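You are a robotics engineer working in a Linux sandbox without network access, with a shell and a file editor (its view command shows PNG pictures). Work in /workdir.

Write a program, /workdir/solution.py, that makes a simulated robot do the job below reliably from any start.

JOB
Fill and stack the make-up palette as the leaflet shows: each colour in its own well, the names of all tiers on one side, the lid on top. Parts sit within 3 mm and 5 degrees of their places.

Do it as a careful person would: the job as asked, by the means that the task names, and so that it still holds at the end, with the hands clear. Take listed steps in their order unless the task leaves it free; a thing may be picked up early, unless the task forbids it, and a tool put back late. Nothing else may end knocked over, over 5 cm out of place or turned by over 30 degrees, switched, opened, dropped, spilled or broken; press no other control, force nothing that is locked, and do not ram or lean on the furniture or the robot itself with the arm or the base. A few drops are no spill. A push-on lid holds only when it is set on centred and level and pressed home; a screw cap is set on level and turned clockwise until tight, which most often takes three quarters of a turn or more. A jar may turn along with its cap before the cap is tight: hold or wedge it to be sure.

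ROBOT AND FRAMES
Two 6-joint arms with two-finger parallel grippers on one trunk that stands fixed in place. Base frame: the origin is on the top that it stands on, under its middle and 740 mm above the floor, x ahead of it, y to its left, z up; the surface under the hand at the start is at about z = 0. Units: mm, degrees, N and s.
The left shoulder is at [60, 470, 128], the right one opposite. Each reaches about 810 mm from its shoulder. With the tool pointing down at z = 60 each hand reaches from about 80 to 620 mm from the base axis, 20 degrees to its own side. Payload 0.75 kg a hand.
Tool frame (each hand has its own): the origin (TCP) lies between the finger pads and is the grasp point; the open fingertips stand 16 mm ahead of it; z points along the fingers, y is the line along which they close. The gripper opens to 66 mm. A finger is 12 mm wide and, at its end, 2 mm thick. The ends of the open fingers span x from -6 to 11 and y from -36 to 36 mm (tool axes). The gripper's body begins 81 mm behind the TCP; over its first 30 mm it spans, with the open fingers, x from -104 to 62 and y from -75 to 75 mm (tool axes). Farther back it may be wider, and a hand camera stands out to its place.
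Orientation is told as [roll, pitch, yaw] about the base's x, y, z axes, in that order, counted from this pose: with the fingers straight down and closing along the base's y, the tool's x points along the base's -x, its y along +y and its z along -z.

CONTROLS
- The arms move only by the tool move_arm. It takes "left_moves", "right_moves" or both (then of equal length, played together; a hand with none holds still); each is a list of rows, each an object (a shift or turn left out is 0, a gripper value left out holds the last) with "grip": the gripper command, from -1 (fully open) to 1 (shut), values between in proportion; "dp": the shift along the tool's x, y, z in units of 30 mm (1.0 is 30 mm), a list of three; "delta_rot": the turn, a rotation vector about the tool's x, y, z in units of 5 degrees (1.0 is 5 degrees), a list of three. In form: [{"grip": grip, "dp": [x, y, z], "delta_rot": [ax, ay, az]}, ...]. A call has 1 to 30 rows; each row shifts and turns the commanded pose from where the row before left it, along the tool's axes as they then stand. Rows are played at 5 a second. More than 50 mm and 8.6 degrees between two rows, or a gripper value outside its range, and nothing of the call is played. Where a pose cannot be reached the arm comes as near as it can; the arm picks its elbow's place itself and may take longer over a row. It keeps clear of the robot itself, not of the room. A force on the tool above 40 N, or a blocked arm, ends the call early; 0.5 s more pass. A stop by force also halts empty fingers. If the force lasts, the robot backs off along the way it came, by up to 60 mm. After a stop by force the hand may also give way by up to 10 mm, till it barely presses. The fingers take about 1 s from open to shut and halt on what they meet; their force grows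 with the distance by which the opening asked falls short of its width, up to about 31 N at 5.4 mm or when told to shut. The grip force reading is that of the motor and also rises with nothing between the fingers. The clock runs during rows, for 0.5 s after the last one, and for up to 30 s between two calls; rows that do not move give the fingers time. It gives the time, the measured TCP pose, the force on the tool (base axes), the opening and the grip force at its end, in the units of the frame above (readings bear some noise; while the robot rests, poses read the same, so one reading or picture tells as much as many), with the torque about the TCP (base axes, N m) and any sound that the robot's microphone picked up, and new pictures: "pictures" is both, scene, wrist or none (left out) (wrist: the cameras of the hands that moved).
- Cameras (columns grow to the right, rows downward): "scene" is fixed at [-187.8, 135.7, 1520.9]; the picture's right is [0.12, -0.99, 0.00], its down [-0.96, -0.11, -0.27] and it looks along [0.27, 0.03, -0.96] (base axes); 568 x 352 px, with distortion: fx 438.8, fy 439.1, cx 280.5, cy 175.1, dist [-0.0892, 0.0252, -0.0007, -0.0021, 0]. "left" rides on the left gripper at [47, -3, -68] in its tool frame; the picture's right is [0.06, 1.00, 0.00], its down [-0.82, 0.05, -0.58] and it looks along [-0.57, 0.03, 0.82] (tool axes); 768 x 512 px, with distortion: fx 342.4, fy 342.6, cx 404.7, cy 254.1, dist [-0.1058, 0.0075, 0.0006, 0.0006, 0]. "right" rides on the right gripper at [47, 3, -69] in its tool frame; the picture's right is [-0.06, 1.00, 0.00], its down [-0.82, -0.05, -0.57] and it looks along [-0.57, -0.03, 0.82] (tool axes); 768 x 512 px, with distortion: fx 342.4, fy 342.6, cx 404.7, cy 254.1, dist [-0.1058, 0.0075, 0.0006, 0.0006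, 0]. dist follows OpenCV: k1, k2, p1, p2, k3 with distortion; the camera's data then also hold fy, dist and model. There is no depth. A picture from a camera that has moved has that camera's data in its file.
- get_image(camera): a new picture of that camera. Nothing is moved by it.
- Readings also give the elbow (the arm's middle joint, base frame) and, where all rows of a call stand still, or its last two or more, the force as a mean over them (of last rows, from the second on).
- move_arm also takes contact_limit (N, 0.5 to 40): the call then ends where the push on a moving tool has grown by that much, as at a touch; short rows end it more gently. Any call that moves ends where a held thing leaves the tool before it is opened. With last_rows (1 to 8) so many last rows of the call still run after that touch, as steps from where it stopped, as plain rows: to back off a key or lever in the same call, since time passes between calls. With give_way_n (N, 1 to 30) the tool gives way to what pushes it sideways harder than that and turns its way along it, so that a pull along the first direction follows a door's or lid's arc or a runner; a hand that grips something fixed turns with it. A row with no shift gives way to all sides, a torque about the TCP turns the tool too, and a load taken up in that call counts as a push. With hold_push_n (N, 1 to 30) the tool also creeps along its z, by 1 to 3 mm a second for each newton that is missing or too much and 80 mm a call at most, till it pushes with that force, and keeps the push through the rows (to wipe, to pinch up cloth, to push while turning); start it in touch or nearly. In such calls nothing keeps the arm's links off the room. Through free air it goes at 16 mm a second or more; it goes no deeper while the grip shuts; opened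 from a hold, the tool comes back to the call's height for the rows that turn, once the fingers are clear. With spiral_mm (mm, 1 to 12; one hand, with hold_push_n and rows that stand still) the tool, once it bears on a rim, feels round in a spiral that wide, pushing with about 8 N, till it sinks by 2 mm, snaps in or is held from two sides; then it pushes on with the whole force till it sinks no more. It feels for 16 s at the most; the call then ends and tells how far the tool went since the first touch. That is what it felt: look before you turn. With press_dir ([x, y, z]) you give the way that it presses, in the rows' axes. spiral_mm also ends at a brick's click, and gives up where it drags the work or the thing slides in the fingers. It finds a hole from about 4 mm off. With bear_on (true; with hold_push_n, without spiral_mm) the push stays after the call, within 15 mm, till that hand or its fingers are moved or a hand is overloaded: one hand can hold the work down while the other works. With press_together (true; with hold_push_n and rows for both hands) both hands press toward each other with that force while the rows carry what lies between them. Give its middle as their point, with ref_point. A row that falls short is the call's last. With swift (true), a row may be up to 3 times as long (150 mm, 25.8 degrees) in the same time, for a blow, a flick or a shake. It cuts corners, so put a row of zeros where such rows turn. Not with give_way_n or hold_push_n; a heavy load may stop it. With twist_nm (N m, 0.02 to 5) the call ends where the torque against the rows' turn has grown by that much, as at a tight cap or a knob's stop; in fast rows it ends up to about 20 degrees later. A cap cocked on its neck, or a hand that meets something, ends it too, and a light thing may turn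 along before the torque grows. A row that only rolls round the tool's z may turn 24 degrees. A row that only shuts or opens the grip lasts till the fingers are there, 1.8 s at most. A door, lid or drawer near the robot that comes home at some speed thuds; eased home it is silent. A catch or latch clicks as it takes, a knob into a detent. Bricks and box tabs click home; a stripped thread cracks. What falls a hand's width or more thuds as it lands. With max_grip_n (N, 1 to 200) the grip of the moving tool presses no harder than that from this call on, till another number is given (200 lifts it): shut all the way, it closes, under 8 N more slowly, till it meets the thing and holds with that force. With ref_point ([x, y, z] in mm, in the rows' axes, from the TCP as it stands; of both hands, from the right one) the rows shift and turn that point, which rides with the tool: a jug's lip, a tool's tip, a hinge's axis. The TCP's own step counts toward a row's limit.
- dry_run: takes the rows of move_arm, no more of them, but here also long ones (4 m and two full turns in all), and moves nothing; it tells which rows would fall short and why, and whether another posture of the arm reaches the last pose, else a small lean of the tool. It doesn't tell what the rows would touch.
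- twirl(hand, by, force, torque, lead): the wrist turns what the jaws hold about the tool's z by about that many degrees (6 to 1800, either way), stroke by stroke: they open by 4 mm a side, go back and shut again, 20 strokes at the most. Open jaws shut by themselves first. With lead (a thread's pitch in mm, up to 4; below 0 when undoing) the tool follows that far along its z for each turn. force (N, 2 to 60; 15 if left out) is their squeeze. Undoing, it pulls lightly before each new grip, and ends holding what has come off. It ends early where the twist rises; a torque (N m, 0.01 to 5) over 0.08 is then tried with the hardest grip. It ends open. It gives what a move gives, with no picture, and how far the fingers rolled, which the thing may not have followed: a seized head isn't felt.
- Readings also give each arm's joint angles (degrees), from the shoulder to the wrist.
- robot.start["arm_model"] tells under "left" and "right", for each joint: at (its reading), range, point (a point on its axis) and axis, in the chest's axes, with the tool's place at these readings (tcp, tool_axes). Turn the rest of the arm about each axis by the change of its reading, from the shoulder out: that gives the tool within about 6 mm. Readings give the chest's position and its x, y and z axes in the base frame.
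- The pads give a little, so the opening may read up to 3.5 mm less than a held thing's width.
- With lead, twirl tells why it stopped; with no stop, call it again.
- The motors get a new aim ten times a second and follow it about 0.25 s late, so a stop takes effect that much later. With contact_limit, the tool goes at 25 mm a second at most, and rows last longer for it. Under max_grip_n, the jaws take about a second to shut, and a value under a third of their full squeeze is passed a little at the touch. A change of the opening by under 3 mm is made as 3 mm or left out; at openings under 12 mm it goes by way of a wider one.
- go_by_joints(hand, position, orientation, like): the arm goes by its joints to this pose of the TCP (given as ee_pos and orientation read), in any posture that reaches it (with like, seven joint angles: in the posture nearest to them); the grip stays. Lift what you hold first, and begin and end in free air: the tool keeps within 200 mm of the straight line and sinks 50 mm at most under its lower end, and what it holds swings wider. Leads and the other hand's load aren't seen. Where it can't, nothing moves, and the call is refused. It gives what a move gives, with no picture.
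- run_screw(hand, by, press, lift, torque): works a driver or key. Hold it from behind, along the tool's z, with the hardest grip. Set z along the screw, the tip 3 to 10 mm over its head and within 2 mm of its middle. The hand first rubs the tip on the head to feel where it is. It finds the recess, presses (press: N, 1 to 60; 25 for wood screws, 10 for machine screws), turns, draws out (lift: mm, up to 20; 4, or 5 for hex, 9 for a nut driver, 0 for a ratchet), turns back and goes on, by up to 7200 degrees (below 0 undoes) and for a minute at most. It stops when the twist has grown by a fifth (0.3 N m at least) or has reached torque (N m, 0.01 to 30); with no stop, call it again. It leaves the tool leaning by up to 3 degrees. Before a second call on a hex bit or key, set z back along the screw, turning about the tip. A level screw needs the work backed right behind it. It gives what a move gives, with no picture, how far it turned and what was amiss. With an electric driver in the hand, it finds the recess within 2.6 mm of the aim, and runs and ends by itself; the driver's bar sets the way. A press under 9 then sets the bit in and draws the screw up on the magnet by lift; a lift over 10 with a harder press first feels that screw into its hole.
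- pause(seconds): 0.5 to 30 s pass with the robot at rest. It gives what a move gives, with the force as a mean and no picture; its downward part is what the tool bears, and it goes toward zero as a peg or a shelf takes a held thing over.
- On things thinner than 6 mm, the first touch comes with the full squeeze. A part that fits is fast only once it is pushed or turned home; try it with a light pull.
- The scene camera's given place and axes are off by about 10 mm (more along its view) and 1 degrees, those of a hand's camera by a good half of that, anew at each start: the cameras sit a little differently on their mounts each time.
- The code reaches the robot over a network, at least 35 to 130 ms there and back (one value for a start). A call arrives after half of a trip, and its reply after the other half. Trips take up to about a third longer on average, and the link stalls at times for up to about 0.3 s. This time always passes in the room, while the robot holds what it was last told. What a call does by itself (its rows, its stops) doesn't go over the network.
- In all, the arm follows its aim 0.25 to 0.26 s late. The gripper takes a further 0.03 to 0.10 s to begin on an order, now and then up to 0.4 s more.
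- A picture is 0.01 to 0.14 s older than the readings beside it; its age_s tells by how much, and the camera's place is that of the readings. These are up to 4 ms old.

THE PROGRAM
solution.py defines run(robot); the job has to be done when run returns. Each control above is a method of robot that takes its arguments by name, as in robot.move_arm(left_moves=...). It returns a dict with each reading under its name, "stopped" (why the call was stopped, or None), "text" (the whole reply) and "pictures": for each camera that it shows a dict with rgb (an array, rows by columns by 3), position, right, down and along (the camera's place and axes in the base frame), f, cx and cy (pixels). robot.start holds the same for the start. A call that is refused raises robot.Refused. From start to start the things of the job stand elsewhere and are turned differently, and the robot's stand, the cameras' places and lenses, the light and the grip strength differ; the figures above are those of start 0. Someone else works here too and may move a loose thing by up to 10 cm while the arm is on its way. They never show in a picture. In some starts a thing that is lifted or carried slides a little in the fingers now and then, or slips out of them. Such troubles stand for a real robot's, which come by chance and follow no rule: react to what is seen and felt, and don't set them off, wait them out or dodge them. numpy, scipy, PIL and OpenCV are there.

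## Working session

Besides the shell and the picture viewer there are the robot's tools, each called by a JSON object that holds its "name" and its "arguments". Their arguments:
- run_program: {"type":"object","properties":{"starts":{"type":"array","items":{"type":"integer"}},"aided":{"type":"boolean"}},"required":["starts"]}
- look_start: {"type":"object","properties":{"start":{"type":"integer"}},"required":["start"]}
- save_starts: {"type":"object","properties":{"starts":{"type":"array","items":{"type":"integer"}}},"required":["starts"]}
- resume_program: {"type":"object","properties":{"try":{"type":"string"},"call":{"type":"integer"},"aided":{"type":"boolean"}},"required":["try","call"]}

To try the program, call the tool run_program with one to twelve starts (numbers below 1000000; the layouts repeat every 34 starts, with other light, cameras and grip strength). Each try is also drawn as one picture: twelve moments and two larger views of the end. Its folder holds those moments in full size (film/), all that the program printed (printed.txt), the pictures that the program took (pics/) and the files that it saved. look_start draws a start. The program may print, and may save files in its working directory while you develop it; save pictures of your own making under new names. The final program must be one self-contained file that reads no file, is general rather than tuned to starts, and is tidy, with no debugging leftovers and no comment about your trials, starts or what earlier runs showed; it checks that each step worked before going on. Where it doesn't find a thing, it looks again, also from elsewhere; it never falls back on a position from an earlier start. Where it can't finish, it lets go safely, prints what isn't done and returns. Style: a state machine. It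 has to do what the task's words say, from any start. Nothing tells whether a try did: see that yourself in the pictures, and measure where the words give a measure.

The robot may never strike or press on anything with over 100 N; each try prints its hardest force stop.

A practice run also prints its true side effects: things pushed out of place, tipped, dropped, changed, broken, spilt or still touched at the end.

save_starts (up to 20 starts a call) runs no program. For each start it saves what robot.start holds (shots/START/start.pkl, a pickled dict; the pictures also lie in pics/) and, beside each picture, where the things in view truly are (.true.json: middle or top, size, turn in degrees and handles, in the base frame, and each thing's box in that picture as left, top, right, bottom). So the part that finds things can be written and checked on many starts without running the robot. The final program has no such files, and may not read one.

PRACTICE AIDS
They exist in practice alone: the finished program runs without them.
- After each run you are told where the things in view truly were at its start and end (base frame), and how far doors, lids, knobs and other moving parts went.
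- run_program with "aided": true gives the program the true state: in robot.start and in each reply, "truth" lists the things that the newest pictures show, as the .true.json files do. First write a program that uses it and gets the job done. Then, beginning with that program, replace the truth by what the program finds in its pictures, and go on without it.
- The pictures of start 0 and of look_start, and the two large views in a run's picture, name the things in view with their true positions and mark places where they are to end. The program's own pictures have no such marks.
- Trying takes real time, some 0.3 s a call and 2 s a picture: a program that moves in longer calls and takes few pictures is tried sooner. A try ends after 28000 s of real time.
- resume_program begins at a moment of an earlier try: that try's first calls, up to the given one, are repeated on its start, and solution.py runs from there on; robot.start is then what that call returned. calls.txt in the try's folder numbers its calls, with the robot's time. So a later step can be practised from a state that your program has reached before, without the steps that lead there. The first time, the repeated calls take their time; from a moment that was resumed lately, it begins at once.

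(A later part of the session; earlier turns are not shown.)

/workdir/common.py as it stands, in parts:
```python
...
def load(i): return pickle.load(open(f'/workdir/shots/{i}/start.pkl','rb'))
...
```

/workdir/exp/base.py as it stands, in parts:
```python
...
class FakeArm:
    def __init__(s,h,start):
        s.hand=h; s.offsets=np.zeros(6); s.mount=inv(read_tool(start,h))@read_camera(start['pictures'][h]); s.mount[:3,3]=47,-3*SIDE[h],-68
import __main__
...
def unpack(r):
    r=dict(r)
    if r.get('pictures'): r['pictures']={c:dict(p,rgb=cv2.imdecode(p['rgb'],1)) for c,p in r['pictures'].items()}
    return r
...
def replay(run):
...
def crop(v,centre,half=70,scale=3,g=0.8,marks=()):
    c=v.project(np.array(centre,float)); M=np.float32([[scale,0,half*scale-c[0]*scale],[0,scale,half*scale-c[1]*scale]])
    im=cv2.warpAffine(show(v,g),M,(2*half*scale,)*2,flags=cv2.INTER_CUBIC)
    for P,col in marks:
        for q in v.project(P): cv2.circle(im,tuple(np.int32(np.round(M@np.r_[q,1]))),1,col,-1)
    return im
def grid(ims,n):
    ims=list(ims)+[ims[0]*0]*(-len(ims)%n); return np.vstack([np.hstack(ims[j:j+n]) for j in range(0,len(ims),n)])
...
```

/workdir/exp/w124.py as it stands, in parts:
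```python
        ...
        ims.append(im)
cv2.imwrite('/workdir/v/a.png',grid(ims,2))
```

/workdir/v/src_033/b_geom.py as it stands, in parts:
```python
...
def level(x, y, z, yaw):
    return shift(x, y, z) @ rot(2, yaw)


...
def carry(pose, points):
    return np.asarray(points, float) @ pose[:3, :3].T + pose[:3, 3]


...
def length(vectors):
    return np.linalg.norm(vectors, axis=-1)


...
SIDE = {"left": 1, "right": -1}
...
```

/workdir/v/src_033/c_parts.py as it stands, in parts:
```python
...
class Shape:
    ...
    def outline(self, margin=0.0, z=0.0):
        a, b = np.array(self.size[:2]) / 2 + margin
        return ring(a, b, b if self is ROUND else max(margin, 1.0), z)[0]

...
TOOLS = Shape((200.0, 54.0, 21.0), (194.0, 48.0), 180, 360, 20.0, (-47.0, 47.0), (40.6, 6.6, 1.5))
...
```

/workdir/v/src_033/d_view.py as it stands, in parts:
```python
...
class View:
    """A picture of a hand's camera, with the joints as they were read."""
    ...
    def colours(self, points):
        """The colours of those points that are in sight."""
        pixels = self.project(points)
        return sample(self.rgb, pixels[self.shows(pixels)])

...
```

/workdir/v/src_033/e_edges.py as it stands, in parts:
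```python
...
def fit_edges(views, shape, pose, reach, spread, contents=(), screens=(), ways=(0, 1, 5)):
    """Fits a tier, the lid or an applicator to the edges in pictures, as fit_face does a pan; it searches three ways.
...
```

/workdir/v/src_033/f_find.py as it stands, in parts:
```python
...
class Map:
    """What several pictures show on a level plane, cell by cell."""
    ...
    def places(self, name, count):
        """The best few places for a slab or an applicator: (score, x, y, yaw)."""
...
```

```bash
cd /workdir && cat > exp/surv_r.py <<'E'
import pickle,glob,numpy as np
good=[];
for f in sorted(glob.glob('/workdir/v/surv_*.pkl')):
    for o in pickle.load(open(f,'rb')):
        name,score,who,d,d0,s0,sh,col,ends,shapes=o
        right=who.replace('palette ','')==name and d<8
        if right: good.append((name,score,d,d0,s0,sh,col,all(ends),any(ends)))
        if (not right and score>0.3 and (col or sh>0.5)) or (right and (s0<0.54 or not col or not all(ends) or score<0.5)): print(f.split('surv_')[1][:-4],name,'RIGHT' if right else 'is '+who,'sc %.2f d %.0f d0 %.0f s %.2f %.2f'%(score,d,d0,s0,sh),col,ends,[float(s) for s in shapes])
for n in sorted({g[0] for g in good}):
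    a=np.array([g[1:] for g in good if g[0]==n],float); print(n,len(a),'min',a.min(0).round(2),'max',a.max(0)[:3].round(1))
E
python3 exp/surv_r.py
```

```text
028_start1 base is base sc 0.62 d 60 d0 40 s 0.20 0.53 True [False, False] [0.53, 0.26, 0.31, 0.36]
028_start1 base is base sc 0.56 d 61 d0 45 s 0.28 0.47 True [False, False] [0.47, 0.26, 0.28, 0.3]
028_start1 pink tier is pink tier sc 0.61 d 35 d0 42 s 0.57 0.57 True [False, False] [0.3, 0.58, 0.32, 0.33]
028_start1 pink tier is pink tier sc 0.60 d 38 d0 42 s 0.66 0.66 True [True, False] [0.33, 0.66, 0.31, 0.39]
028_start1 teal tier is teal tier sc 0.63 d 38 d0 40 s 0.55 0.55 True [False, False] [0.26, 0.55, 0.3, 0.35]
028_start1 teal tier is teal tier sc 0.58 d 35 d0 40 s 0.53 0.54 True [False, False] [0.23, 0.52, 0.2, 0.3]
028_start1 white tier is green pan sc 0.93 d 131 d0 130 s 0.67 0.68 True [True, True] [0.34, 0.34, 0.68, 0.83]
028_start1 white tier is green pan sc 0.65 d 128 d0 126 s 0.18 0.22 True [False, False] [0.18, 0.17, 0.21, 0.28]
028_start1 white tier is green pan sc 0.63 d 138 d0 146 s 0.17 0.23 True [False, False] [0.17, 0.19, 0.22, 0.33]
028_start1 lid is blue pan sc 0.84 d 94 d0 94 s 0.81 0.81 True [True, True] [0.18, 0.11, 0.28, 0.8]
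028_start1 lid is pink tier sc 0.63 d 3 d0 5 s 0.78 0.79 True [True, True] [0.48, 0.73, 0.59, 0.8]
028_start1 lid is blue pan sc 0.60 d 99 d0 93 s 0.25 0.28 True [False, False] [0.11, 0.11, 0.13, 0.27]
028_start10 base is base sc 0.59 d 64 d0 46 s 0.33 0.44 True [False, False] [0.45, 0.29, 0.34, 0.3]
028_start10 base is base sc 0.59 d 57 d0 39 s 0.32 0.51 True [False, False] [0.5, 0.26, 0.29, 0.38]
028_start10 pink tier is pink tier sc 0.61 d 41 d0 47 s 0.52 0.52 True [False, False] [0.31, 0.53, 0.29, 0.29]
028_start10 pink tier is pink tier sc 0.61 d 33 d0 38 s 0.42 0.43 True [False, False] [0.21, 0.43, 0.2, 0.3]
028_start10 teal tier is teal tier sc 0.61 d 41 d0 47 s 0.51 0.51 True [False, False] [0.22, 0.51, 0.26, 0.25]
028_start10 teal tier is teal tier sc 0.61 d 31 d0 35 s 0.56 0.56 True [False, False] [0.34, 0.56, 0.31, 0.33]
028_start10 white tier is cream pan sc 0.91 d 136 d0 137 s 0.70 0.70 True [True, True] [0.44, 0.35, 0.71, 0.75]
028_start10 white tier is cream pan sc 0.65 d 128 d0 118 s 0.20 0.31 True [True, False] [0.3, 0.25, 0.39, 0.44]
028_start10 white tier is cream pan sc 0.64 d 147 d0 165 s 0.26 0.26 True [False, False] [0.19, 0.2, 0.23, 0.32]
028_start10 lid is pink blush sc 0.86 d 80 d0 81 s 0.85 0.85 True [True, True] [0.3, 0.22, 0.33, 0.83]
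028_start10 lid is green pan sc 0.59 d 80 d0 81 s 0.30 0.43 True [False, False] [0.21, 0.18, 0.28, 0.36]
028_start10 lid is pink blush sc 0.58 d 84 d0 77 s 0.30 0.38 True [False, False] [0.18, 0.13, 0.18, 0.37]
028_start5 base is base sc 0.62 d 63 d0 44 s 0.29 0.52 True [False, False] [0.5, 0.28, 0.32, 0.39]
028_start5 base is base sc 0.60 d 58 d0 40 s 0.30 0.50 True [False, False] [0.5, 0.24, 0.31, 0.39]
028_start5 pink tier is pink tier sc 0.58 d 35 d0 37 s 0.56 0.56 True [False, False] [0.28, 0.56, 0.24, 0.3]
028_start5 pink tier is pink tier sc 0.52 d 39 d0 43 s 0.57 0.57 True [False, False] [0.31, 0.56, 0.28, 0.46]
028_start5 teal tier is teal tier sc 0.58 d 38 d0 44 s 0.52 0.53 True [False, False] [0.31, 0.53, 0.26, 0.23]
028_start5 teal tier is teal tier sc 0.56 d 35 d0 41 s 0.57 0.57 True [False, False] [0.26, 0.57, 0.24, 0.3]
028_start5 white tier is silver pan sc 0.92 d 100 d0 98 s 0.72 0.72 True [True, True] [0.45, 0.42, 0.71, 0.67]
028_start5 white tier is silver pan sc 0.66 d 105 d0 112 s 0.27 0.28 True [False, False] [0.22, 0.25, 0.26, 0.28]
028_start5 white tier is silver pan sc 0.65 d 99 d0 101 s 0.26 0.34 True [False, False] [0.3, 0.28, 0.33, 0.31]
028_start5 lid is red pan sc 0.89 d 154 d0 152 s 0.86 0.86 True [True, True] [0.22, 0.13, 0.36, 0.85]
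028_start5 lid is red pan sc 0.64 d 173 d0 194 s 0.21 0.30 True [False, False] [0.16, 0.08, 0.18, 0.29]
028_start5 lid is red pan sc 0.59 d 119 d0 110 s 0.47 0.49 True [False, False] [0.15, 0.09, 0.24, 0.46]
028_start6 base is base sc 0.62 d 62 d0 42 s 0.37 0.56 True [False, False] [0.56, 0.31, 0.38, 0.36]
028_start6 base is base sc 0.62 d 59 d0 38 s 0.36 0.55 True [False, False] [0.56, 0.33, 0.4, 0.47]
028_start6 pink tier is pink tier sc 0.60 d 36 d0 41 s 0.54 0.54 True [False, False] [0.3, 0.55, 0.3, 0.3]
028_start6 pink tier is pink tier sc 0.58 d 38 d0 41 s 0.61 0.61 True [False, False] [0.34, 0.61, 0.32, 0.4]
028_start6 teal tier is teal tier sc 0.56 d 33 d0 38 s 0.60 0.60 True [False, False] [0.35, 0.6, 0.34, 0.41]
028_start6 teal tier is teal tier sc 0.48 d 40 d0 46 s 0.58 0.58 True [False, False] [0.35, 0.58, 0.38, 0.47]
028_start6 white tier is white tier sc 0.66 d 33 d0 43 s 0.22 0.28 True [False, False] [0.23, 0.25, 0.29, 0.31]
028_start6 white tier is white tier sc 0.65 d 17 d0 41 s 0.24 0.34 True [False, False] [0.3, 0.27, 0.3, 0.41]
028_start6 lid is red pan sc 0.90 d 178 d0 177 s 0.85 0.85 True [True, True] [0.25, 0.2, 0.35, 0.85]
028_start6 lid is red pan sc 0.63 d 173 d0 171 s 0.28 0.33 True [False, False] [0.19, 0.16, 0.19, 0.34]
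028_start6 lid is blue pan sc 0.62 d 185 d0 175 s 0.25 0.33 True [False, False] [0.15, 0.14, 0.19, 0.3]
028_start7 base is base sc 0.60 d 57 d0 39 s 0.30 0.54 True [False, False] [0.54, 0.28, 0.3, 0.27]
028_start7 base is base sc 0.56 d 65 d0 46 s 0.21 0.47 True [False, False] [0.47, 0.3, 0.32, 0.36]
028_start7 pink tier is pink tier sc 0.59 d 39 d0 46 s 0.59 0.60 True [False, False] [0.35, 0.6, 0.35, 0.4]
028_start7 pink tier is pink tier sc 0.58 d 34 d0 39 s 0.58 0.58 True [False, False] [0.27, 0.58, 0.32, 0.37]
028_start7 teal tier is teal tier sc 0.63 d 40 d0 44 s 0.55 0.55 True [False, False] [0.31, 0.55, 0.31, 0.43]
028_start7 teal tier is teal tier sc 0.60 d 33 d0 40 s 0.55 0.55 True [False, False] [0.33, 0.54, 0.33, 0.34]
028_start7 white tier is yellow pan sc 0.92 d 185 d0 184 s 0.68 0.68 True [True, True] [0.42, 0.38, 0.68, 0.68]
028_start7 white tier is yellow pan sc 0.66 d 179 d0 171 s 0.24 0.29 True [False, False] [0.27, 0.28, 0.32, 0.35]
028_start7 white tier is yellow pan sc 0.57 d 197 d0 203 s 0.18 0.25 True [False, False] [0.17, 0.22, 0.25, 0.35]
028_start7 lid is silver pan sc 0.89 d 91 d0 90 s 0.84 0.84 True [True, True] [0.22, 0.13, 0.27, 0.84]
028_start7 lid is silver pan sc 0.63 d 91 d0 95 s 0.25 0.26 True [False, False] [0.08, 0.06, 0.06, 0.22]
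028_start7 lid is silver pan sc 0.62 d 96 d0 105 s 0.19 0.27 True [False, False] [0.12, 0.07, 0.13, 0.22]
028_start9 base is base sc 0.62 d 64 d0 42 s 0.29 0.52 True [False, False] [0.51, 0.29, 0.36, 0.4]
028_start9 base is base sc 0.55 d 57 d0 40 s 0.26 0.54 True [False, True] [0.54, 0.28, 0.34, 0.41]
028_start9 pink tier is pink tier sc 0.57 d 39 d0 44 s 0.59 0.59 True [False, False] [0.3, 0.6, 0.25, 0.32]
028_start9 pink tier is pink tier sc 0.54 d 34 d0 40 s 0.60 0.61 True [False, False] [0.34, 0.61, 0.31, 0.42]
028_start9 teal tier is teal tier sc 0.61 d 33 d0 39 s 0.55 0.55 True [False, False] [0.19, 0.53, 0.19, 0.23]
028_start9 teal tier is teal tier sc 0.61 d 40 d0 46 s 0.57 0.58 True [False, False] [0.27, 0.57, 0.28, 0.33]
028_start9 white tier is blue pan sc 0.84 d 89 d0 90 s 0.68 0.68 True [True, True] [0.44, 0.36, 0.68, 0.79]
028_start9 white tier is blue pan sc 0.57 d 97 d0 101 s 0.31 0.31 True [False, False] [0.23, 0.28, 0.33, 0.42]
028_start9 white tier is blue pan sc 0.57 d 104 d0 95 s 0.26 0.28 True [False, False] [0.31, 0.21, 0.29, 0.38]
028_start9 lid is brown pan sc 0.88 d 72 d0 69 s 0.83 0.83 True [True, True] [0.12, 0.07, 0.23, 0.84]
028_start9 lid is brown pan sc 0.61 d 86 d0 96 s 0.20 0.30 True [False, False] [0.08, 0.04, 0.06, 0.28]
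028_start9 lid is brown pan sc 0.57 d 67 d0 66 s 0.33 0.35 True [False, False] [0.07, 0.09, 0.13, 0.36]
030_start1 base is base sc 0.62 d 60 d0 40 s 0.20 0.55 True [False, False] [0.55, 0.26, 0.31, 0.35]
030_start1 base is base sc 0.56 d 61 d0 45 s 0.29 0.46 True [False, False] [0.45, 0.25, 0.3, 0.29]
030_start1 pink tier is pink tier sc 0.61 d 35 d0 42 s 0.57 0.58 True [False, False] [0.31, 0.58, 0.29, 0.35]
030_start1 pink tier is pink tier sc 0.60 d 38 d0 42 s 0.71 0.71 True [False, False] [0.34, 0.71, 0.38, 0.54]
030_start1 teal tier is teal tier sc 0.63 d 38 d0 40 s 0.55 0.55 True [False, False] [0.27, 0.55, 0.3, 0.38]
030_start1 teal tier is teal tier sc 0.58 d 35 d0 42 s 0.53 0.53 True [False, False] [0.23, 0.52, 0.2, 0.27]
030_start1 white tier is green pan sc 0.93 d 131 d0 130 s 0.67 0.67 True [True, True] [0.36, 0.32, 0.65, 0.82]
030_start1 white tier is green pan sc 0.65 d 127 d0 126 s 0.19 0.21 True [False, False] [0.17, 0.2, 0.2, 0.26]
030_start1 white tier is red pan sc 0.62 d 116 d0 120 s 0.22 0.22 True [False, False] [0.17, 0.19, 0.23, 0.33]
030_start1 lid is blue pan sc 0.84 d 94 d0 94 s 0.79 0.79 True [True, True] [0.16, 0.09, 0.26, 0.79]
030_start1 lid is pink tier sc 0.64 d 3 d0 2 s 0.73 0.73 True [True, True] [0.47, 0.72, 0.58, 0.74]
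030_start1 lid is blue pan sc 0.60 d 95 d0 93 s 0.31 0.32 True [False, False] [0.1, 0.07, 0.16, 0.32]
030_start11 base is base sc 0.61 d 63 d0 46 s 0.30 0.46 True [False, False] [0.45, 0.26, 0.3, 0.36]
030_start11 base is base sc 0.57 d 58 d0 39 s 0.24 0.50 True [False, False] [0.5, 0.32, 0.3, 0.34]
030_start11 pink tier is pink tier sc 0.61 d 35 d0 42 s 0.61 0.62 True [False, False] [0.37, 0.63, 0.38, 0.36]
030_start11 pink tier is pink tier sc 0.56 d 38 d0 43 s 0.60 0.60 True [False, False] [0.38, 0.61, 0.38, 0.42]
030_start11 teal tier is teal tier sc 0.59 d 35 d0 42 s 0.58 0.59 True [False, False] [0.36, 0.59, 0.33, 0.45]
030_start11 teal tier is teal tier sc 0.58 d 38 d0 43 s 0.65 0.65 True [False, False] [0.36, 0.65, 0.4, 0.44]
030_start11 white tier is brown pan sc 0.95 d 190 d0 190 s 0.77 0.77 True [True, True] [0.42, 0.35, 0.77, 0.85]
030_start11 white tier is brown pan sc 0.68 d 184 d0 171 s 0.15 0.27 True [False, False] [0.17, 0.18, 0.27, 0.29]
030_start11 white tier is brown pan sc 0.66 d 201 d0 215 s 0.17 0.28 True [False, False] [0.19, 0.21, 0.27, 0.32]
030_start11 lid is yellow pan sc 0.88 d 134 d0 135 s 0.83 0.83 True [True, True] [0.16, 0.09, 0.26, 0.83]
030_start11 lid is pink tier sc 0.62 d 4 d0 5 s 0.76 0.76 True [True, True] [0.58, 0.76, 0.66, 0.76]
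030_start11 lid is silver pan sc 0.62 d 158 d0 156 s 0.24 0.27 True [False, False] [0.05, 0.05, 0.09, 0.19]
030_start12 base is base sc 0.60 d 63 d0 45 s 0.29 0.42 True [False, False] [0.44, 0.31, 0.36, 0.38]
030_start12 base is base sc 0.59 d 57 d0 39 s 0.36 0.50 True [False, False] [0.5, 0.34, 0.39, 0.45]
030_start12 pink tier is pink tier sc 0.61 d 39 d0 45 s 0.54 0.54 True [False, False] [0.29, 0.54, 0.3, 0.32]
030_start12 pink tier is pink tier sc 0.59 d 34 d0 40 s 0.57 0.57 True [False, False] [0.33, 0.57, 0.31, 0.37]
030_start12 teal tier is teal tier sc 0.61 d 34 d0 38 s 0.61 0.61 True [False, False] [0.33, 0.6, 0.37, 0.36]
030_start12 teal tier is teal tier sc 0.58 d 39 d0 46 s 0.57 0.58 True [False, False] [0.3, 0.58, 0.32, 0.45]
030_start12 white tier RIGHT sc 0.90 d 3 d0 4 s 0.50 0.50 True [True, True] [0.32, 0.28, 0.5, 0.74]
030_start12 white tier is white tier sc 0.65 d 16 d0 39 s 0.20 0.25 True [False, False] [0.26, 0.23, 0.29, 0.36]
030_start12 white tier is white tier sc 0.64 d 20 d0 43 s 0.23 0.26 True [False, False] [0.24, 0.24, 0.25, 0.35]
030_start12 lid is cream pan sc 0.85 d 167 d0 168 s 0.77 0.77 True [True, True] [0.24, 0.13, 0.28, 0.77]
030_start12 lid is silver pan sc 0.58 d 151 d0 165 s 0.39 0.40 True [False, False] [0.21, 0.11, 0.21, 0.39]
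030_start12 lid is cream pan sc 0.57 d 176 d0 187 s 0.19 0.25 True [False, False] [0.13, 0.06, 0.11, 0.23]
030_start26 base is base sc 0.62 d 61 d0 44 s 0.38 0.54 True [False, False] [0.55, 0.34, 0.38, 0.41]
030_start26 base is base sc 0.61 d 60 d0 40 s 0.27 0.49 True [False, False] [0.5, 0.31, 0.35, 0.45]
030_start26 pink tier is white tier sc 0.59 d 0 d0 2 s 0.42 0.42 True [True, True] [0.47, 0.41, 0.66, 0.63]
030_start26 pink tier is pink tier sc 0.50 d 37 d0 46 s 0.37 0.57 True [False, False] [0.31, 0.57, 0.31, 0.3]
030_start26 teal tier is teal tier sc 0.60 d 37 d0 41 s 0.59 0.59 True [False, False] [0.31, 0.59, 0.35, 0.43]
030_start26 teal tier is teal tier sc 0.60 d 36 d0 40 s 0.65 0.65 True [False, False] [0.34, 0.65, 0.35, 0.44]
030_start26 white tier is white tier sc 0.65 d 42 d0 44 s 0.35 0.35 True [False, False] [0.33, 0.29, 0.34, 0.34]
030_start26 white tier is white tier sc 0.63 d 21 d0 40 s 0.35 0.39 True [False, False] [0.34, 0.32, 0.4, 0.43]
030_start26 lid is black pan sc 0.87 d 114 d0 114 s 0.83 0.83 True [True, True] [0.29, 0.23, 0.39, 0.83]
030_start26 lid is pink tier sc 0.63 d 1 d0 1 s 0.57 0.57 True [True, True] [0.53, 0.71, 0.6, 0.57]
030_start26 lid is black pan sc 0.61 d 97 d0 90 s 0.29 0.35 True [False, False] [0.16, 0.18, 0.17, 0.3]
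030_start27 base is base sc 0.60 d 67 d0 48 s 0.32 0.54 True [False, False] [0.55, 0.31, 0.37, 0.35]
030_start27 base is base sc 0.59 d 54 d0 36 s 0.27 0.48 True [False, False] [0.47, 0.26, 0.24, 0.32]
030_start27 pink tier is pink tier sc 0.61 d 43 d0 47 s 0.61 0.61 True [False, False] [0.31, 0.61, 0.29, 0.22]
030_start27 pink tier is pink tier sc 0.54 d 30 d0 34 s 0.62 0.62 True [False, False] [0.36, 0.62, 0.37, 0.4]
030_start27 teal tier is teal tier sc 0.84 d 9 d0 8 s 0.73 0.73 True [True, True] [0.55, 0.73, 0.63, 0.7]
030_start27 teal tier is teal tier sc 0.61 d 44 d0 48 s 0.53 0.53 True [False, False] [0.27, 0.53, 0.28, 0.39]
030_start27 teal tier is teal tier sc 0.60 d 30 d0 33 s 0.54 0.54 True [False, False] [0.27, 0.54, 0.29, 0.29]
030_start27 white tier is yellow pan sc 0.94 d 185 d0 184 s 0.69 0.69 True [True, True] [0.39, 0.35, 0.69, 0.7]
030_start27 white tier is yellow pan sc 0.67 d 171 d0 155 s 0.21 0.24 True [False, False] [0.21, 0.22, 0.23, 0.22]
030_start27 white tier is yellow pan sc 0.63 d 198 d0 220 s 0.12 0.30 True [False, False] [0.23, 0.2, 0.34, 0.43]
030_start27 lid is beige blush sc 0.88 d 126 d0 126 s 0.85 0.85 True [True, True] [0.16, 0.09, 0.25, 0.85]
030_start27 lid is black pan sc 0.62 d 128 d0 127 s 0.29 0.29 True [False, False] [0.04, 0.04, 0.06, 0.25]
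030_start27 lid is beige blush sc 0.62 d 102 d0 104 s 0.23 0.30 True [False, False] [0.12, 0.09, 0.14, 0.24]
030_start28 base is base sc 0.60 d 58 d0 40 s 0.29 0.58 True [False, False] [0.59, 0.26, 0.37, 0.47]
030_start28 base is base sc 0.59 d 63 d0 44 s 0.24 0.39 True [False, False] [0.39, 0.25, 0.34, 0.37]
030_start28 pink tier is pink tier sc 0.56 d 36 d0 40 s 0.54 0.55 True [False, False] [0.25, 0.54, 0.29, 0.31]
030_start28 pink tier is pink tier sc 0.56 d 37 d0 41 s 0.55 0.55 True [False, False] [0.29, 0.56, 0.3, 0.25]
030_start28 teal tier is teal tier sc 0.58 d 39 d0 46 s 0.63 0.63 True [False, False] [0.37, 0.63, 0.37, 0.43]
030_start28 teal tier is teal tier sc 0.57 d 34 d0 38 s 0.52 0.52 True [False, False] [0.25, 0.52, 0.23, 0.34]
030_start28 white tier is black pan sc 0.91 d 120 d0 119 s 0.74 0.74 True [True, True] [0.47, 0.4, 0.74, 0.77]
030_start28 white tier is black pan sc 0.64 d 134 d0 155 s 0.22 0.35 True [False, False] [0.3, 0.24, 0.36, 0.41]
030_start28 white tier is pink tier sc 0.54 d 2 d0 1 s 0.58 0.58 True [True, True] [0.47, 0.69, 0.59, 0.79]
< truncated lines 141-189 >
...r is yellow pan sc 0.66 d 145 d0 153 s 0.21 0.27 True [False, False] [0.25, 0.25, 0.29, 0.42]
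032_start102 lid is yellow pan sc 0.87 d 246 d0 245 s 0.84 0.84 True [True, True] [0.31, 0.23, 0.36, 0.84]
032_start102 lid is yellow pan sc 0.63 d 266 d0 283 s 0.31 0.35 True [False, False] [0.18, 0.16, 0.2, 0.31]
032_start102 lid is yellow pan sc 0.62 d 206 d0 209 s 0.26 0.29 True [False, False] [0.18, 0.12, 0.19, 0.27]
032_start104 base is base sc 0.63 d 55 d0 36 s 0.32 0.52 True [False, False] [0.52, 0.31, 0.33, 0.47]
032_start104 base is base sc 0.61 d 65 d0 48 s 0.26 0.41 True [False, False] [0.4, 0.26, 0.37, 0.37]
032_start104 pink tier is pink tier sc 0.54 d 33 d0 34 s 0.53 0.53 True [False, False] [0.25, 0.53, 0.24, 0.3]
032_start104 pink tier is pink tier sc 0.48 d 40 d0 47 s 0.57 0.57 True [False, False] [0.34, 0.57, 0.29, 0.37]
032_start104 teal tier is teal tier sc 0.63 d 41 d0 47 s 0.58 0.59 True [False, False] [0.34, 0.59, 0.29, 0.35]
032_start104 teal tier is teal tier sc 0.62 d 32 d0 37 s 0.60 0.60 True [False, False] [0.31, 0.6, 0.31, 0.33]
032_start104 white tier is red pan sc 0.95 d 159 d0 158 s 0.69 0.69 True [True, True] [0.41, 0.35, 0.7, 0.64]
032_start104 white tier is red pan sc 0.67 d 171 d0 191 s 0.21 0.33 True [False, False] [0.24, 0.24, 0.27, 0.39]
032_start104 white tier is red pan sc 0.66 d 128 d0 129 s 0.28 0.28 True [False, False] [0.23, 0.24, 0.25, 0.36]
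032_start104 lid is silver pan sc 0.86 d 215 d0 215 s 0.84 0.84 True [True, True] [0.22, 0.14, 0.27, 0.85]
032_start104 lid is silver pan sc 0.62 d 239 d0 230 s 0.30 0.34 True [False, False] [0.06, 0.07, 0.08, 0.31]
032_start104 lid is silver pan sc 0.61 d 201 d0 202 s 0.30 0.34 True [False, False] [0.04, 0.05, 0.1, 0.27]
032_start106 base is base sc 0.62 d 59 d0 37 s 0.26 0.56 True [False, False] [0.58, 0.31, 0.46, 0.4]
032_start106 base is base sc 0.58 d 62 d0 47 s 0.32 0.54 True [False, False] [0.54, 0.29, 0.28, 0.33]
032_start106 pink tier is pink tier sc 0.62 d 37 d0 41 s 0.54 0.54 True [False, False] [0.23, 0.54, 0.26, 0.31]
032_start106 pink tier is pink tier sc 0.60 d 36 d0 43 s 0.55 0.56 True [False, False] [0.29, 0.55, 0.23, 0.27]
032_start106 teal tier is teal tier sc 0.56 d 37 d0 43 s 0.59 0.59 True [False, False] [0.28, 0.59, 0.26, 0.26]
032_start106 teal tier is teal tier sc 0.55 d 37 d0 40 s 0.54 0.54 True [False, False] [0.25, 0.54, 0.24, 0.2]
032_start106 white tier is blue pan sc 0.94 d 165 d0 165 s 0.68 0.68 True [True, True] [0.44, 0.39, 0.68, 0.61]
032_start106 white tier is blue pan sc 0.66 d 178 d0 194 s 0.29 0.35 True [False, False] [0.35, 0.3, 0.36, 0.38]
032_start106 white tier is blue pan sc 0.59 d 146 d0 143 s 0.38 0.38 True [True, False] [0.28, 0.3, 0.34, 0.43]
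032_start106 lid is black pan sc 0.85 d 136 d0 137 s 0.82 0.82 True [True, True] [0.28, 0.24, 0.38, 0.82]
032_start106 lid is pink tier sc 0.68 d 1 d0 1 s 0.73 0.73 True [True, True] [0.4, 0.67, 0.51, 0.74]
032_start106 lid is black pan sc 0.61 d 107 d0 111 s 0.33 0.35 True [False, False] [0.19, 0.21, 0.21, 0.29]
032_start117 base is base sc 0.63 d 58 d0 38 s 0.27 0.48 True [False, False] [0.49, 0.26, 0.27, 0.31]
032_start117 base is base sc 0.57 d 63 d0 46 s 0.35 0.47 True [False, False] [0.48, 0.26, 0.33, 0.34]
032_start117 pink tier is pink tier sc 0.51 d 34 d0 36 s 0.52 0.53 True [False, False] [0.24, 0.52, 0.24, 0.21]
032_start117 pink tier is pink tier sc 0.51 d 39 d0 48 s 0.27 0.49 True [False, False] [0.26, 0.49, 0.23, 0.17]
032_start117 teal tier is teal tier sc 0.63 d 35 d0 38 s 0.54 0.54 True [False, False] [0.23, 0.54, 0.27, 0.33]
032_start117 teal tier is teal tier sc 0.62 d 38 d0 42 s 0.56 0.56 True [False, False] [0.31, 0.56, 0.33, 0.3]
032_start117 white tier is pink blush sc 0.94 d 147 d0 146 s 0.70 0.70 True [True, True] [0.41, 0.39, 0.71, 0.65]
032_start117 white tier is pink blush sc 0.65 d 163 d0 186 s 0.26 0.30 True [False, False] [0.26, 0.26, 0.29, 0.36]
032_start117 white tier is pink blush sc 0.64 d 91 d0 107 s 0.25 0.33 True [False, False] [0.32, 0.24, 0.33, 0.31]
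032_start117 lid is black pan sc 0.88 d 187 d0 188 s 0.85 0.85 True [True, True] [0.22, 0.13, 0.29, 0.85]
032_start117 lid is black pan sc 0.62 d 175 d0 162 s 0.20 0.24 True [False, False] [0.11, 0.06, 0.11, 0.24]
032_start117 lid is black pan sc 0.59 d 229 d0 219 s 0.28 0.32 True [False, False] [0.03, 0.05, 0.06, 0.25]
032_start118 base is base sc 0.63 d 62 d0 44 s 0.27 0.53 True [False, False] [0.55, 0.24, 0.32, 0.35]
032_start118 base is base sc 0.53 d 59 d0 41 s 0.32 0.52 True [False, False] [0.54, 0.3, 0.42, 0.42]
032_start118 pink tier is pink tier sc 0.60 d 36 d0 42 s 0.56 0.57 True [False, False] [0.22, 0.57, 0.23, 0.36]
032_start118 pink tier is pink tier sc 0.57 d 38 d0 42 s 0.55 0.55 True [False, False] [0.27, 0.54, 0.32, 0.34]
032_start118 teal tier is teal tier sc 0.59 d 36 d0 40 s 0.61 0.61 True [False, False] [0.31, 0.61, 0.29, 0.39]
032_start118 teal tier is teal tier sc 0.55 d 38 d0 44 s 0.49 0.49 True [False, False] [0.23, 0.49, 0.27, 0.38]
032_start118 white tier is white tier sc 0.67 d 19 d0 41 s 0.26 0.33 True [False, False] [0.29, 0.24, 0.32, 0.41]
032_start118 white tier is white tier sc 0.67 d 26 d0 39 s 0.24 0.34 True [False, False] [0.25, 0.3, 0.32, 0.35]
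032_start118 lid is beige blush sc 0.87 d 143 d0 141 s 0.82 0.82 True [True, True] [0.31, 0.23, 0.33, 0.83]
032_start118 lid is pink tier sc 0.67 d 4 d0 5 s 0.74 0.74 True [True, True] [0.44, 0.66, 0.53, 0.73]
032_start118 lid is black pan sc 0.62 d 156 d0 157 s 0.34 0.34 True [False, False] [0.16, 0.17, 0.18, 0.3]
032_start120 base is base sc 0.62 d 60 d0 42 s 0.33 0.48 True [False, False] [0.48, 0.32, 0.35, 0.41]
032_start120 base is base sc 0.61 d 62 d0 44 s 0.27 0.45 True [False, False] [0.46, 0.24, 0.33, 0.46]
032_start120 pink tier is silver pan sc 0.73 d 101 d0 99 s 0.30 0.30 True [True, True] [0.35, 0.3, 0.68, 0.8]
032_start120 pink tier is pink tier sc 0.57 d 39 d0 42 s 0.61 0.61 True [False, False] [0.35, 0.61, 0.3, 0.33]
032_start120 teal tier is teal tier sc 0.62 d 38 d0 41 s 0.61 0.61 True [False, False] [0.3, 0.62, 0.29, 0.38]
032_start120 teal tier is teal tier sc 0.62 d 37 d0 44 s 0.61 0.61 True [False, False] [0.28, 0.61, 0.32, 0.31]
032_start120 white tier is silver pan sc 0.93 d 100 d0 100 s 0.68 0.68 True [True, True] [0.36, 0.3, 0.69, 0.8]
032_start120 white tier is silver pan sc 0.65 d 103 d0 102 s 0.13 0.13 True [False, False] [0.12, 0.16, 0.14, 0.23]
032_start120 white tier is black pan sc 0.63 d 106 d0 121 s 0.18 0.22 True [False, False] [0.29, 0.21, 0.27, 0.39]
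032_start120 lid is blue pan sc 0.89 d 89 d0 92 s 0.84 0.84 True [True, True] [0.1, 0.06, 0.19, 0.84]
032_start120 lid is blue pan sc 0.63 d 101 d0 110 s 0.21 0.29 True [False, False] [0.07, 0.05, 0.08, 0.26]
032_start120 lid is blue pan sc 0.63 d 86 d0 88 s 0.21 0.34 True [False, False] [0.13, 0.07, 0.19, 0.38]
033_start102 base is base sc 0.62 d 64 d0 46 s 0.29 0.45 True [False, False] [0.45, 0.3, 0.3, 0.37]
033_start102 base is base sc 0.60 d 57 d0 38 s 0.25 0.49 True [False, False] [0.48, 0.29, 0.32, 0.38]
033_start102 pink tier is pink tier sc 0.60 d 37 d0 45 s 0.35 0.63 True [False, False] [0.34, 0.63, 0.35, 0.41]
033_start102 pink tier is pink tier sc 0.49 d 37 d0 40 s 0.62 0.62 True [False, False] [0.36, 0.62, 0.38, 0.41]
033_start102 teal tier is teal tier sc 0.83 d 9 d0 9 s 0.77 0.77 True [True, True] [0.54, 0.77, 0.69, 0.72]
033_start102 teal tier is teal tier sc 0.58 d 44 d0 48 s 0.59 0.59 True [False, False] [0.32, 0.59, 0.32, 0.29]
033_start102 teal tier is teal tier sc 0.57 d 30 d0 38 s 0.64 0.64 True [False, False] [0.34, 0.64, 0.33, 0.39]
033_start102 white tier is yellow pan sc 0.93 d 140 d0 139 s 0.73 0.73 True [True, True] [0.47, 0.41, 0.73, 0.7]
033_start102 white tier is yellow pan sc 0.66 d 139 d0 140 s 0.18 0.33 True [False, False] [0.29, 0.29, 0.38, 0.48]
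033_start102 white tier is yellow pan sc 0.66 d 157 d0 153 s 0.23 0.28 True [False, False] [0.25, 0.24, 0.25, 0.3]
033_start102 lid is yellow pan sc 0.87 d 246 d0 245 s 0.83 0.83 True [True, True] [0.31, 0.23, 0.37, 0.83]
033_start102 lid is yellow pan sc 0.63 d 282 d0 283 s 0.35 0.35 True [False, False] [0.17, 0.15, 0.17, 0.3]
033_start102 lid is yellow pan sc 0.62 d 206 d0 209 s 0.26 0.30 True [False, False] [0.14, 0.14, 0.15, 0.28]
033_start121 base is base sc 0.61 d 61 d0 42 s 0.25 0.48 True [False, False] [0.49, 0.21, 0.27, 0.32]
033_start121 base is base sc 0.61 d 60 d0 42 s 0.33 0.52 True [False, False] [0.51, 0.28, 0.29, 0.34]
033_start121 pink tier is pink tier sc 0.60 d 37 d0 42 s 0.45 0.45 True [False, False] [0.24, 0.45, 0.21, 0.19]
033_start121 pink tier is pink tier sc 0.57 d 36 d0 41 s 0.53 0.54 True [False, False] [0.26, 0.54, 0.3, 0.34]
033_start121 teal tier is teal tier sc 0.58 d 38 d0 44 s 0.55 0.55 True [False, False] [0.27, 0.55, 0.25, 0.35]
033_start121 teal tier is teal tier sc 0.52 d 35 d0 36 s 0.57 0.57 True [False, False] [0.28, 0.57, 0.27, 0.3]
033_start121 white tier is white tier sc 0.59 d 15 d0 41 s 0.12 0.32 True [False, False] [0.22, 0.21, 0.3, 0.42]
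033_start121 white tier is pink tier sc 0.57 d 1 d0 2 s 0.61 0.61 True [True, True] [0.54, 0.69, 0.61, 0.67]
033_start121 lid is black pan sc 0.89 d 101 d0 101 s 0.83 0.83 True [True, True] [0.14, 0.09, 0.26, 0.83]
033_start121 lid is blue pan sc 0.62 d 88 d0 98 s 0.19 0.25 True [False, False] [0.08, 0.07, 0.14, 0.24]
033_start121 lid is black pan sc 0.62 d 88 d0 77 s 0.20 0.25 True [False, False] [0.09, 0.06, 0.1, 0.26]
033_start122 base is base sc 0.62 d 59 d0 41 s 0.35 0.64 True [True, False] [0.64, 0.32, 0.38, 0.62]
033_start122 base is base sc 0.59 d 61 d0 43 s 0.36 0.46 True [False, False] [0.45, 0.3, 0.32, 0.29]
033_start122 pink tier is pink tier sc 0.56 d 38 d0 40 s 0.52 0.52 True [False, False] [0.29, 0.52, 0.25, 0.27]
033_start122 pink tier is pink tier sc 0.55 d 35 d0 42 s 0.51 0.52 True [False, False] [0.32, 0.52, 0.33, 0.33]
033_start122 teal tier is teal tier sc 0.60 d 36 d0 40 s 0.59 0.60 True [False, False] [0.35, 0.59, 0.36, 0.4]
033_start122 teal tier is teal tier sc 0.54 d 37 d0 44 s 0.63 0.63 True [False, False] [0.41, 0.63, 0.41, 0.41]
033_start122 white tier is silver pan sc 0.89 d 232 d0 231 s 0.70 0.70 True [True, True] [0.44, 0.38, 0.7, 0.6]
033_start122 white tier is silver pan sc 0.65 d 226 d0 220 s 0.24 0.25 True [False, False] [0.24, 0.22, 0.24, 0.27]
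033_start122 white tier is silver pan sc 0.64 d 237 d0 248 s 0.19 0.27 True [False, False] [0.25, 0.21, 0.33, 0.37]
033_start122 lid is silver pan sc 0.88 d 102 d0 102 s 0.82 0.82 True [True, True] [0.27, 0.19, 0.34, 0.83]
033_start122 lid is silver pan sc 0.61 d 125 d0 133 s 0.31 0.34 True [False, False] [0.11, 0.13, 0.16, 0.22]
033_start122 lid is silver pan sc 0.61 d 85 d0 79 s 0.33 0.36 True [False, False] [0.17, 0.13, 0.22, 0.39]
033_start123 base is base sc 0.61 d 61 d0 42 s 0.35 0.52 True [False, False] [0.53, 0.3, 0.38, 0.39]
033_start123 base is base sc 0.60 d 60 d0 42 s 0.34 0.57 True [False, False] [0.58, 0.32, 0.38, 0.4]
033_start123 pink tier is pink tier sc 0.62 d 37 d0 43 s 0.60 0.61 True [False, False] [0.35, 0.61, 0.36, 0.45]
033_start123 pink tier is pink tier sc 0.62 d 36 d0 41 s 0.65 0.65 True [False, False] [0.37, 0.65, 0.38, 0.55]
033_start123 teal tier is teal tier sc 0.59 d 37 d0 41 s 0.60 0.60 True [False, False] [0.34, 0.6, 0.35, 0.34]
033_start123 teal tier is teal tier sc 0.59 d 36 d0 43 s 0.57 0.58 True [False, False] [0.29, 0.58, 0.33, 0.39]
033_start123 white tier is brown pan sc 0.86 d 287 d0 286 s 0.67 0.67 True [True, True] [0.43, 0.34, 0.67, 0.67]
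033_start123 white tier is brown pan sc 0.60 d 277 d0 264 s 0.15 0.29 True [False, False] [0.22, 0.22, 0.29, 0.41]
033_start123 white tier is brown pan sc 0.59 d 296 d0 312 s 0.17 0.20 True [False, False] [0.23, 0.21, 0.29, 0.24]
033_start123 lid is silver pan sc 0.86 d 207 d0 207 s 0.84 0.84 True [True, True] [0.18, 0.11, 0.24, 0.84]
033_start123 lid is pink tier sc 0.63 d 0 d0 1 s 0.79 0.79 True [True, True] [0.53, 0.72, 0.61, 0.78]
033_start123 lid is silver pan sc 0.58 d 228 d0 221 s 0.22 0.23 True [False, False] [0.04, 0.05, 0.06, 0.21]
033_start124 base is base sc 0.58 d 58 d0 40 s 0.31 0.45 True [False, False] [0.43, 0.28, 0.32, 0.28]
033_start124 base is base sc 0.56 d 62 d0 41 s 0.21 0.60 True [False, False] [0.6, 0.31, 0.42, 0.48]
033_start124 pink tier is pink tier sc 0.63 d 38 d0 44 s 0.58 0.58 True [False, False] [0.31, 0.58, 0.29, 0.35]
033_start124 pink tier is pink tier sc 0.62 d 35 d0 41 s 0.63 0.63 True [False, False] [0.33, 0.63, 0.37, 0.46]
033_start124 teal tier is teal tier sc 0.61 d 36 d0 41 s 0.64 0.64 True [False, False] [0.32, 0.64, 0.25, 0.36]
033_start124 teal tier is teal tier sc 0.56 d 38 d0 43 s 0.56 0.56 True [False, False] [0.35, 0.56, 0.35, 0.38]
033_start124 white tier is red pan sc 0.92 d 89 d0 89 s 0.77 0.77 True [True, True] [0.46, 0.41, 0.78, 0.76]
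033_start124 white tier is black pan sc 0.64 d 120 d0 120 s 0.22 0.26 True [False, False] [0.21, 0.23, 0.26, 0.34]
033_start124 white tier is red pan sc 0.62 d 79 d0 79 s 0.28 0.38 True [False, False] [0.29, 0.28, 0.38, 0.44]
033_start124 lid is silver pan sc 0.89 d 93 d0 93 s 0.82 0.82 True [True, True] [0.26, 0.16, 0.32, 0.82]
033_start124 lid is pink tier sc 0.71 d 3 d0 4 s 0.76 0.76 True [True, True] [0.51, 0.73, 0.58, 0.75]
033_start124 lid is silver pan sc 0.64 d 102 d0 100 s 0.28 0.29 True [False, False] [0.12, 0.09, 0.11, 0.24]
033_start127 base is base sc 0.61 d 64 d0 43 s 0.15 0.42 True [False, False] [0.42, 0.23, 0.31, 0.36]
033_start127 base is base sc 0.61 d 57 d0 39 s 0.34 0.51 True [False, True] [0.52, 0.23, 0.32, 0.37]
033_start127 pink tier is blue pan sc 0.73 d 179 d0 178 s 0.22 0.22 True [True, True] [0.27, 0.22, 0.33, 0.77]
033_start127 pink tier is black pan sc 0.50 d 179 d0 179 s 0.08 0.12 True [False, False] [0.1, 0.11, 0.07, 0.18]
033_start127 teal tier is blue pan sc 0.72 d 179 d0 178 s 0.22 0.22 True [True, True] [0.27, 0.22, 0.33, 0.77]
033_start127 teal tier is teal tier sc 0.60 d 39 d0 42 s 0.47 0.48 True [False, False] [0.21, 0.48, 0.23, 0.34]
033_start127 white tier is blue pan sc 0.89 d 179 d0 177 s 0.33 0.33 True [True, True] [0.27, 0.22, 0.33, 0.76]
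033_start127 white tier is pink tier sc 0.67 d 1 d0 0 s 0.60 0.60 True [True, True] [0.53, 0.66, 0.6, 0.57]
033_start127 white tier is black pan sc 0.62 d 181 d0 177 s 0.07 0.17 True [False, False] [0.17, 0.11, 0.24, 0.36]
033_start127 lid is pink blush sc 0.87 d 105 d0 105 s 0.85 0.85 True [True, True] [0.22, 0.14, 0.31, 0.85]
033_start127 lid is blue pan sc 0.73 d 179 d0 178 s 0.76 0.76 True [True, True] [0.27, 0.22, 0.33, 0.77]
033_start127 lid is pink blush sc 0.61 d 97 d0 98 s 0.25 0.32 True [False, False] [0.1, 0.12, 0.14, 0.33]
base 27 min [0.83 0.58 1.   0.6  0.6  1.   1.   1.  ] max [0.9 7.2 8.1]
pink tier 27 min [0.69 0.54 0.   0.62 0.62 1.   1.   1.  ] max [0.9 7.6 6.7]
teal tier 24 min [0.81 0.25 1.   0.64 0.64 1.   1.   1.  ] max [0.9 7.2 7.1]
white tier 5 min [0.86 0.18 1.   0.5  0.5  1.   1.   1.  ] max [0.9 3.8 4. ]
```

```bash
cd /workdir && rm -f v/a.png && cat > exp/w127.py <<'E'
from base import *
import base
base.log=lambda *a:None
ims=[]
for run,pose in (('033_start127',level(102,-312,0,150)),('030_start12',None)):
    L,arms=replay(run); views=[]
    for n,k,r in L[1:]:
        views+=[View(arms[h],unpack(r)) for h in (r.get('pictures') or ()) if h in SIDE]
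        if len(views)==32: break
    if pose is None: s,x,y,yaw=Map(views,19).places('white tier',1)[0]; pose=level(x,y,0,yaw)
    marks = carry(pose, np.outer(np.linspace(-0.4, 0.4, 5), [200, 0, 0]))
    near = sorted(views, key=lambda view: length(view.camera[:3, 3] - pose[:3, 3]) / (len(view.colours(marks)) + 0.1))
    for v in near[:3]:
        p,sh=fit_edges([v],TOOLS,pose,5.0,[5,5,.7,.01,.01,5]); print(run,p[:3,3],round(sh,2),round(length(v.camera[:3,3]-pose[:3,3])),np.median(v.colours(carry(pose,TOOLS.outline(-9,21))),0))
        ims.append(crop(v,carry(pose,[0,0,20]),half=110,scale=2,g=1.0))
cv2.imwrite('/workdir/v/a.png',grid(ims,3))
E
cd exp && timeout 500 python3 w127.py
```

```text
033_start127 [ 103.43 -311.51    0.15] 0.35 365 [254.72 254.67 254.72]
033_start127 [ 103.84 -311.06   -0.09] 0.33 402 [254.66 254.67 254.62]
033_start127 [ 103.26 -310.96   -0.07] 0.51 347 [254.51 254.39 254.45]
030_start12 [159.71 -53.09   0.11] 0.53 341 [207.73 212.27 214.2 ]
030_start12 [160.03 -52.55   0.15] 0.47 358 [254.81 254.83 254.77]
030_start12 [160.51 -52.96  -0.02] 0.54 373 [254.78 254.76 254.8 ]
```

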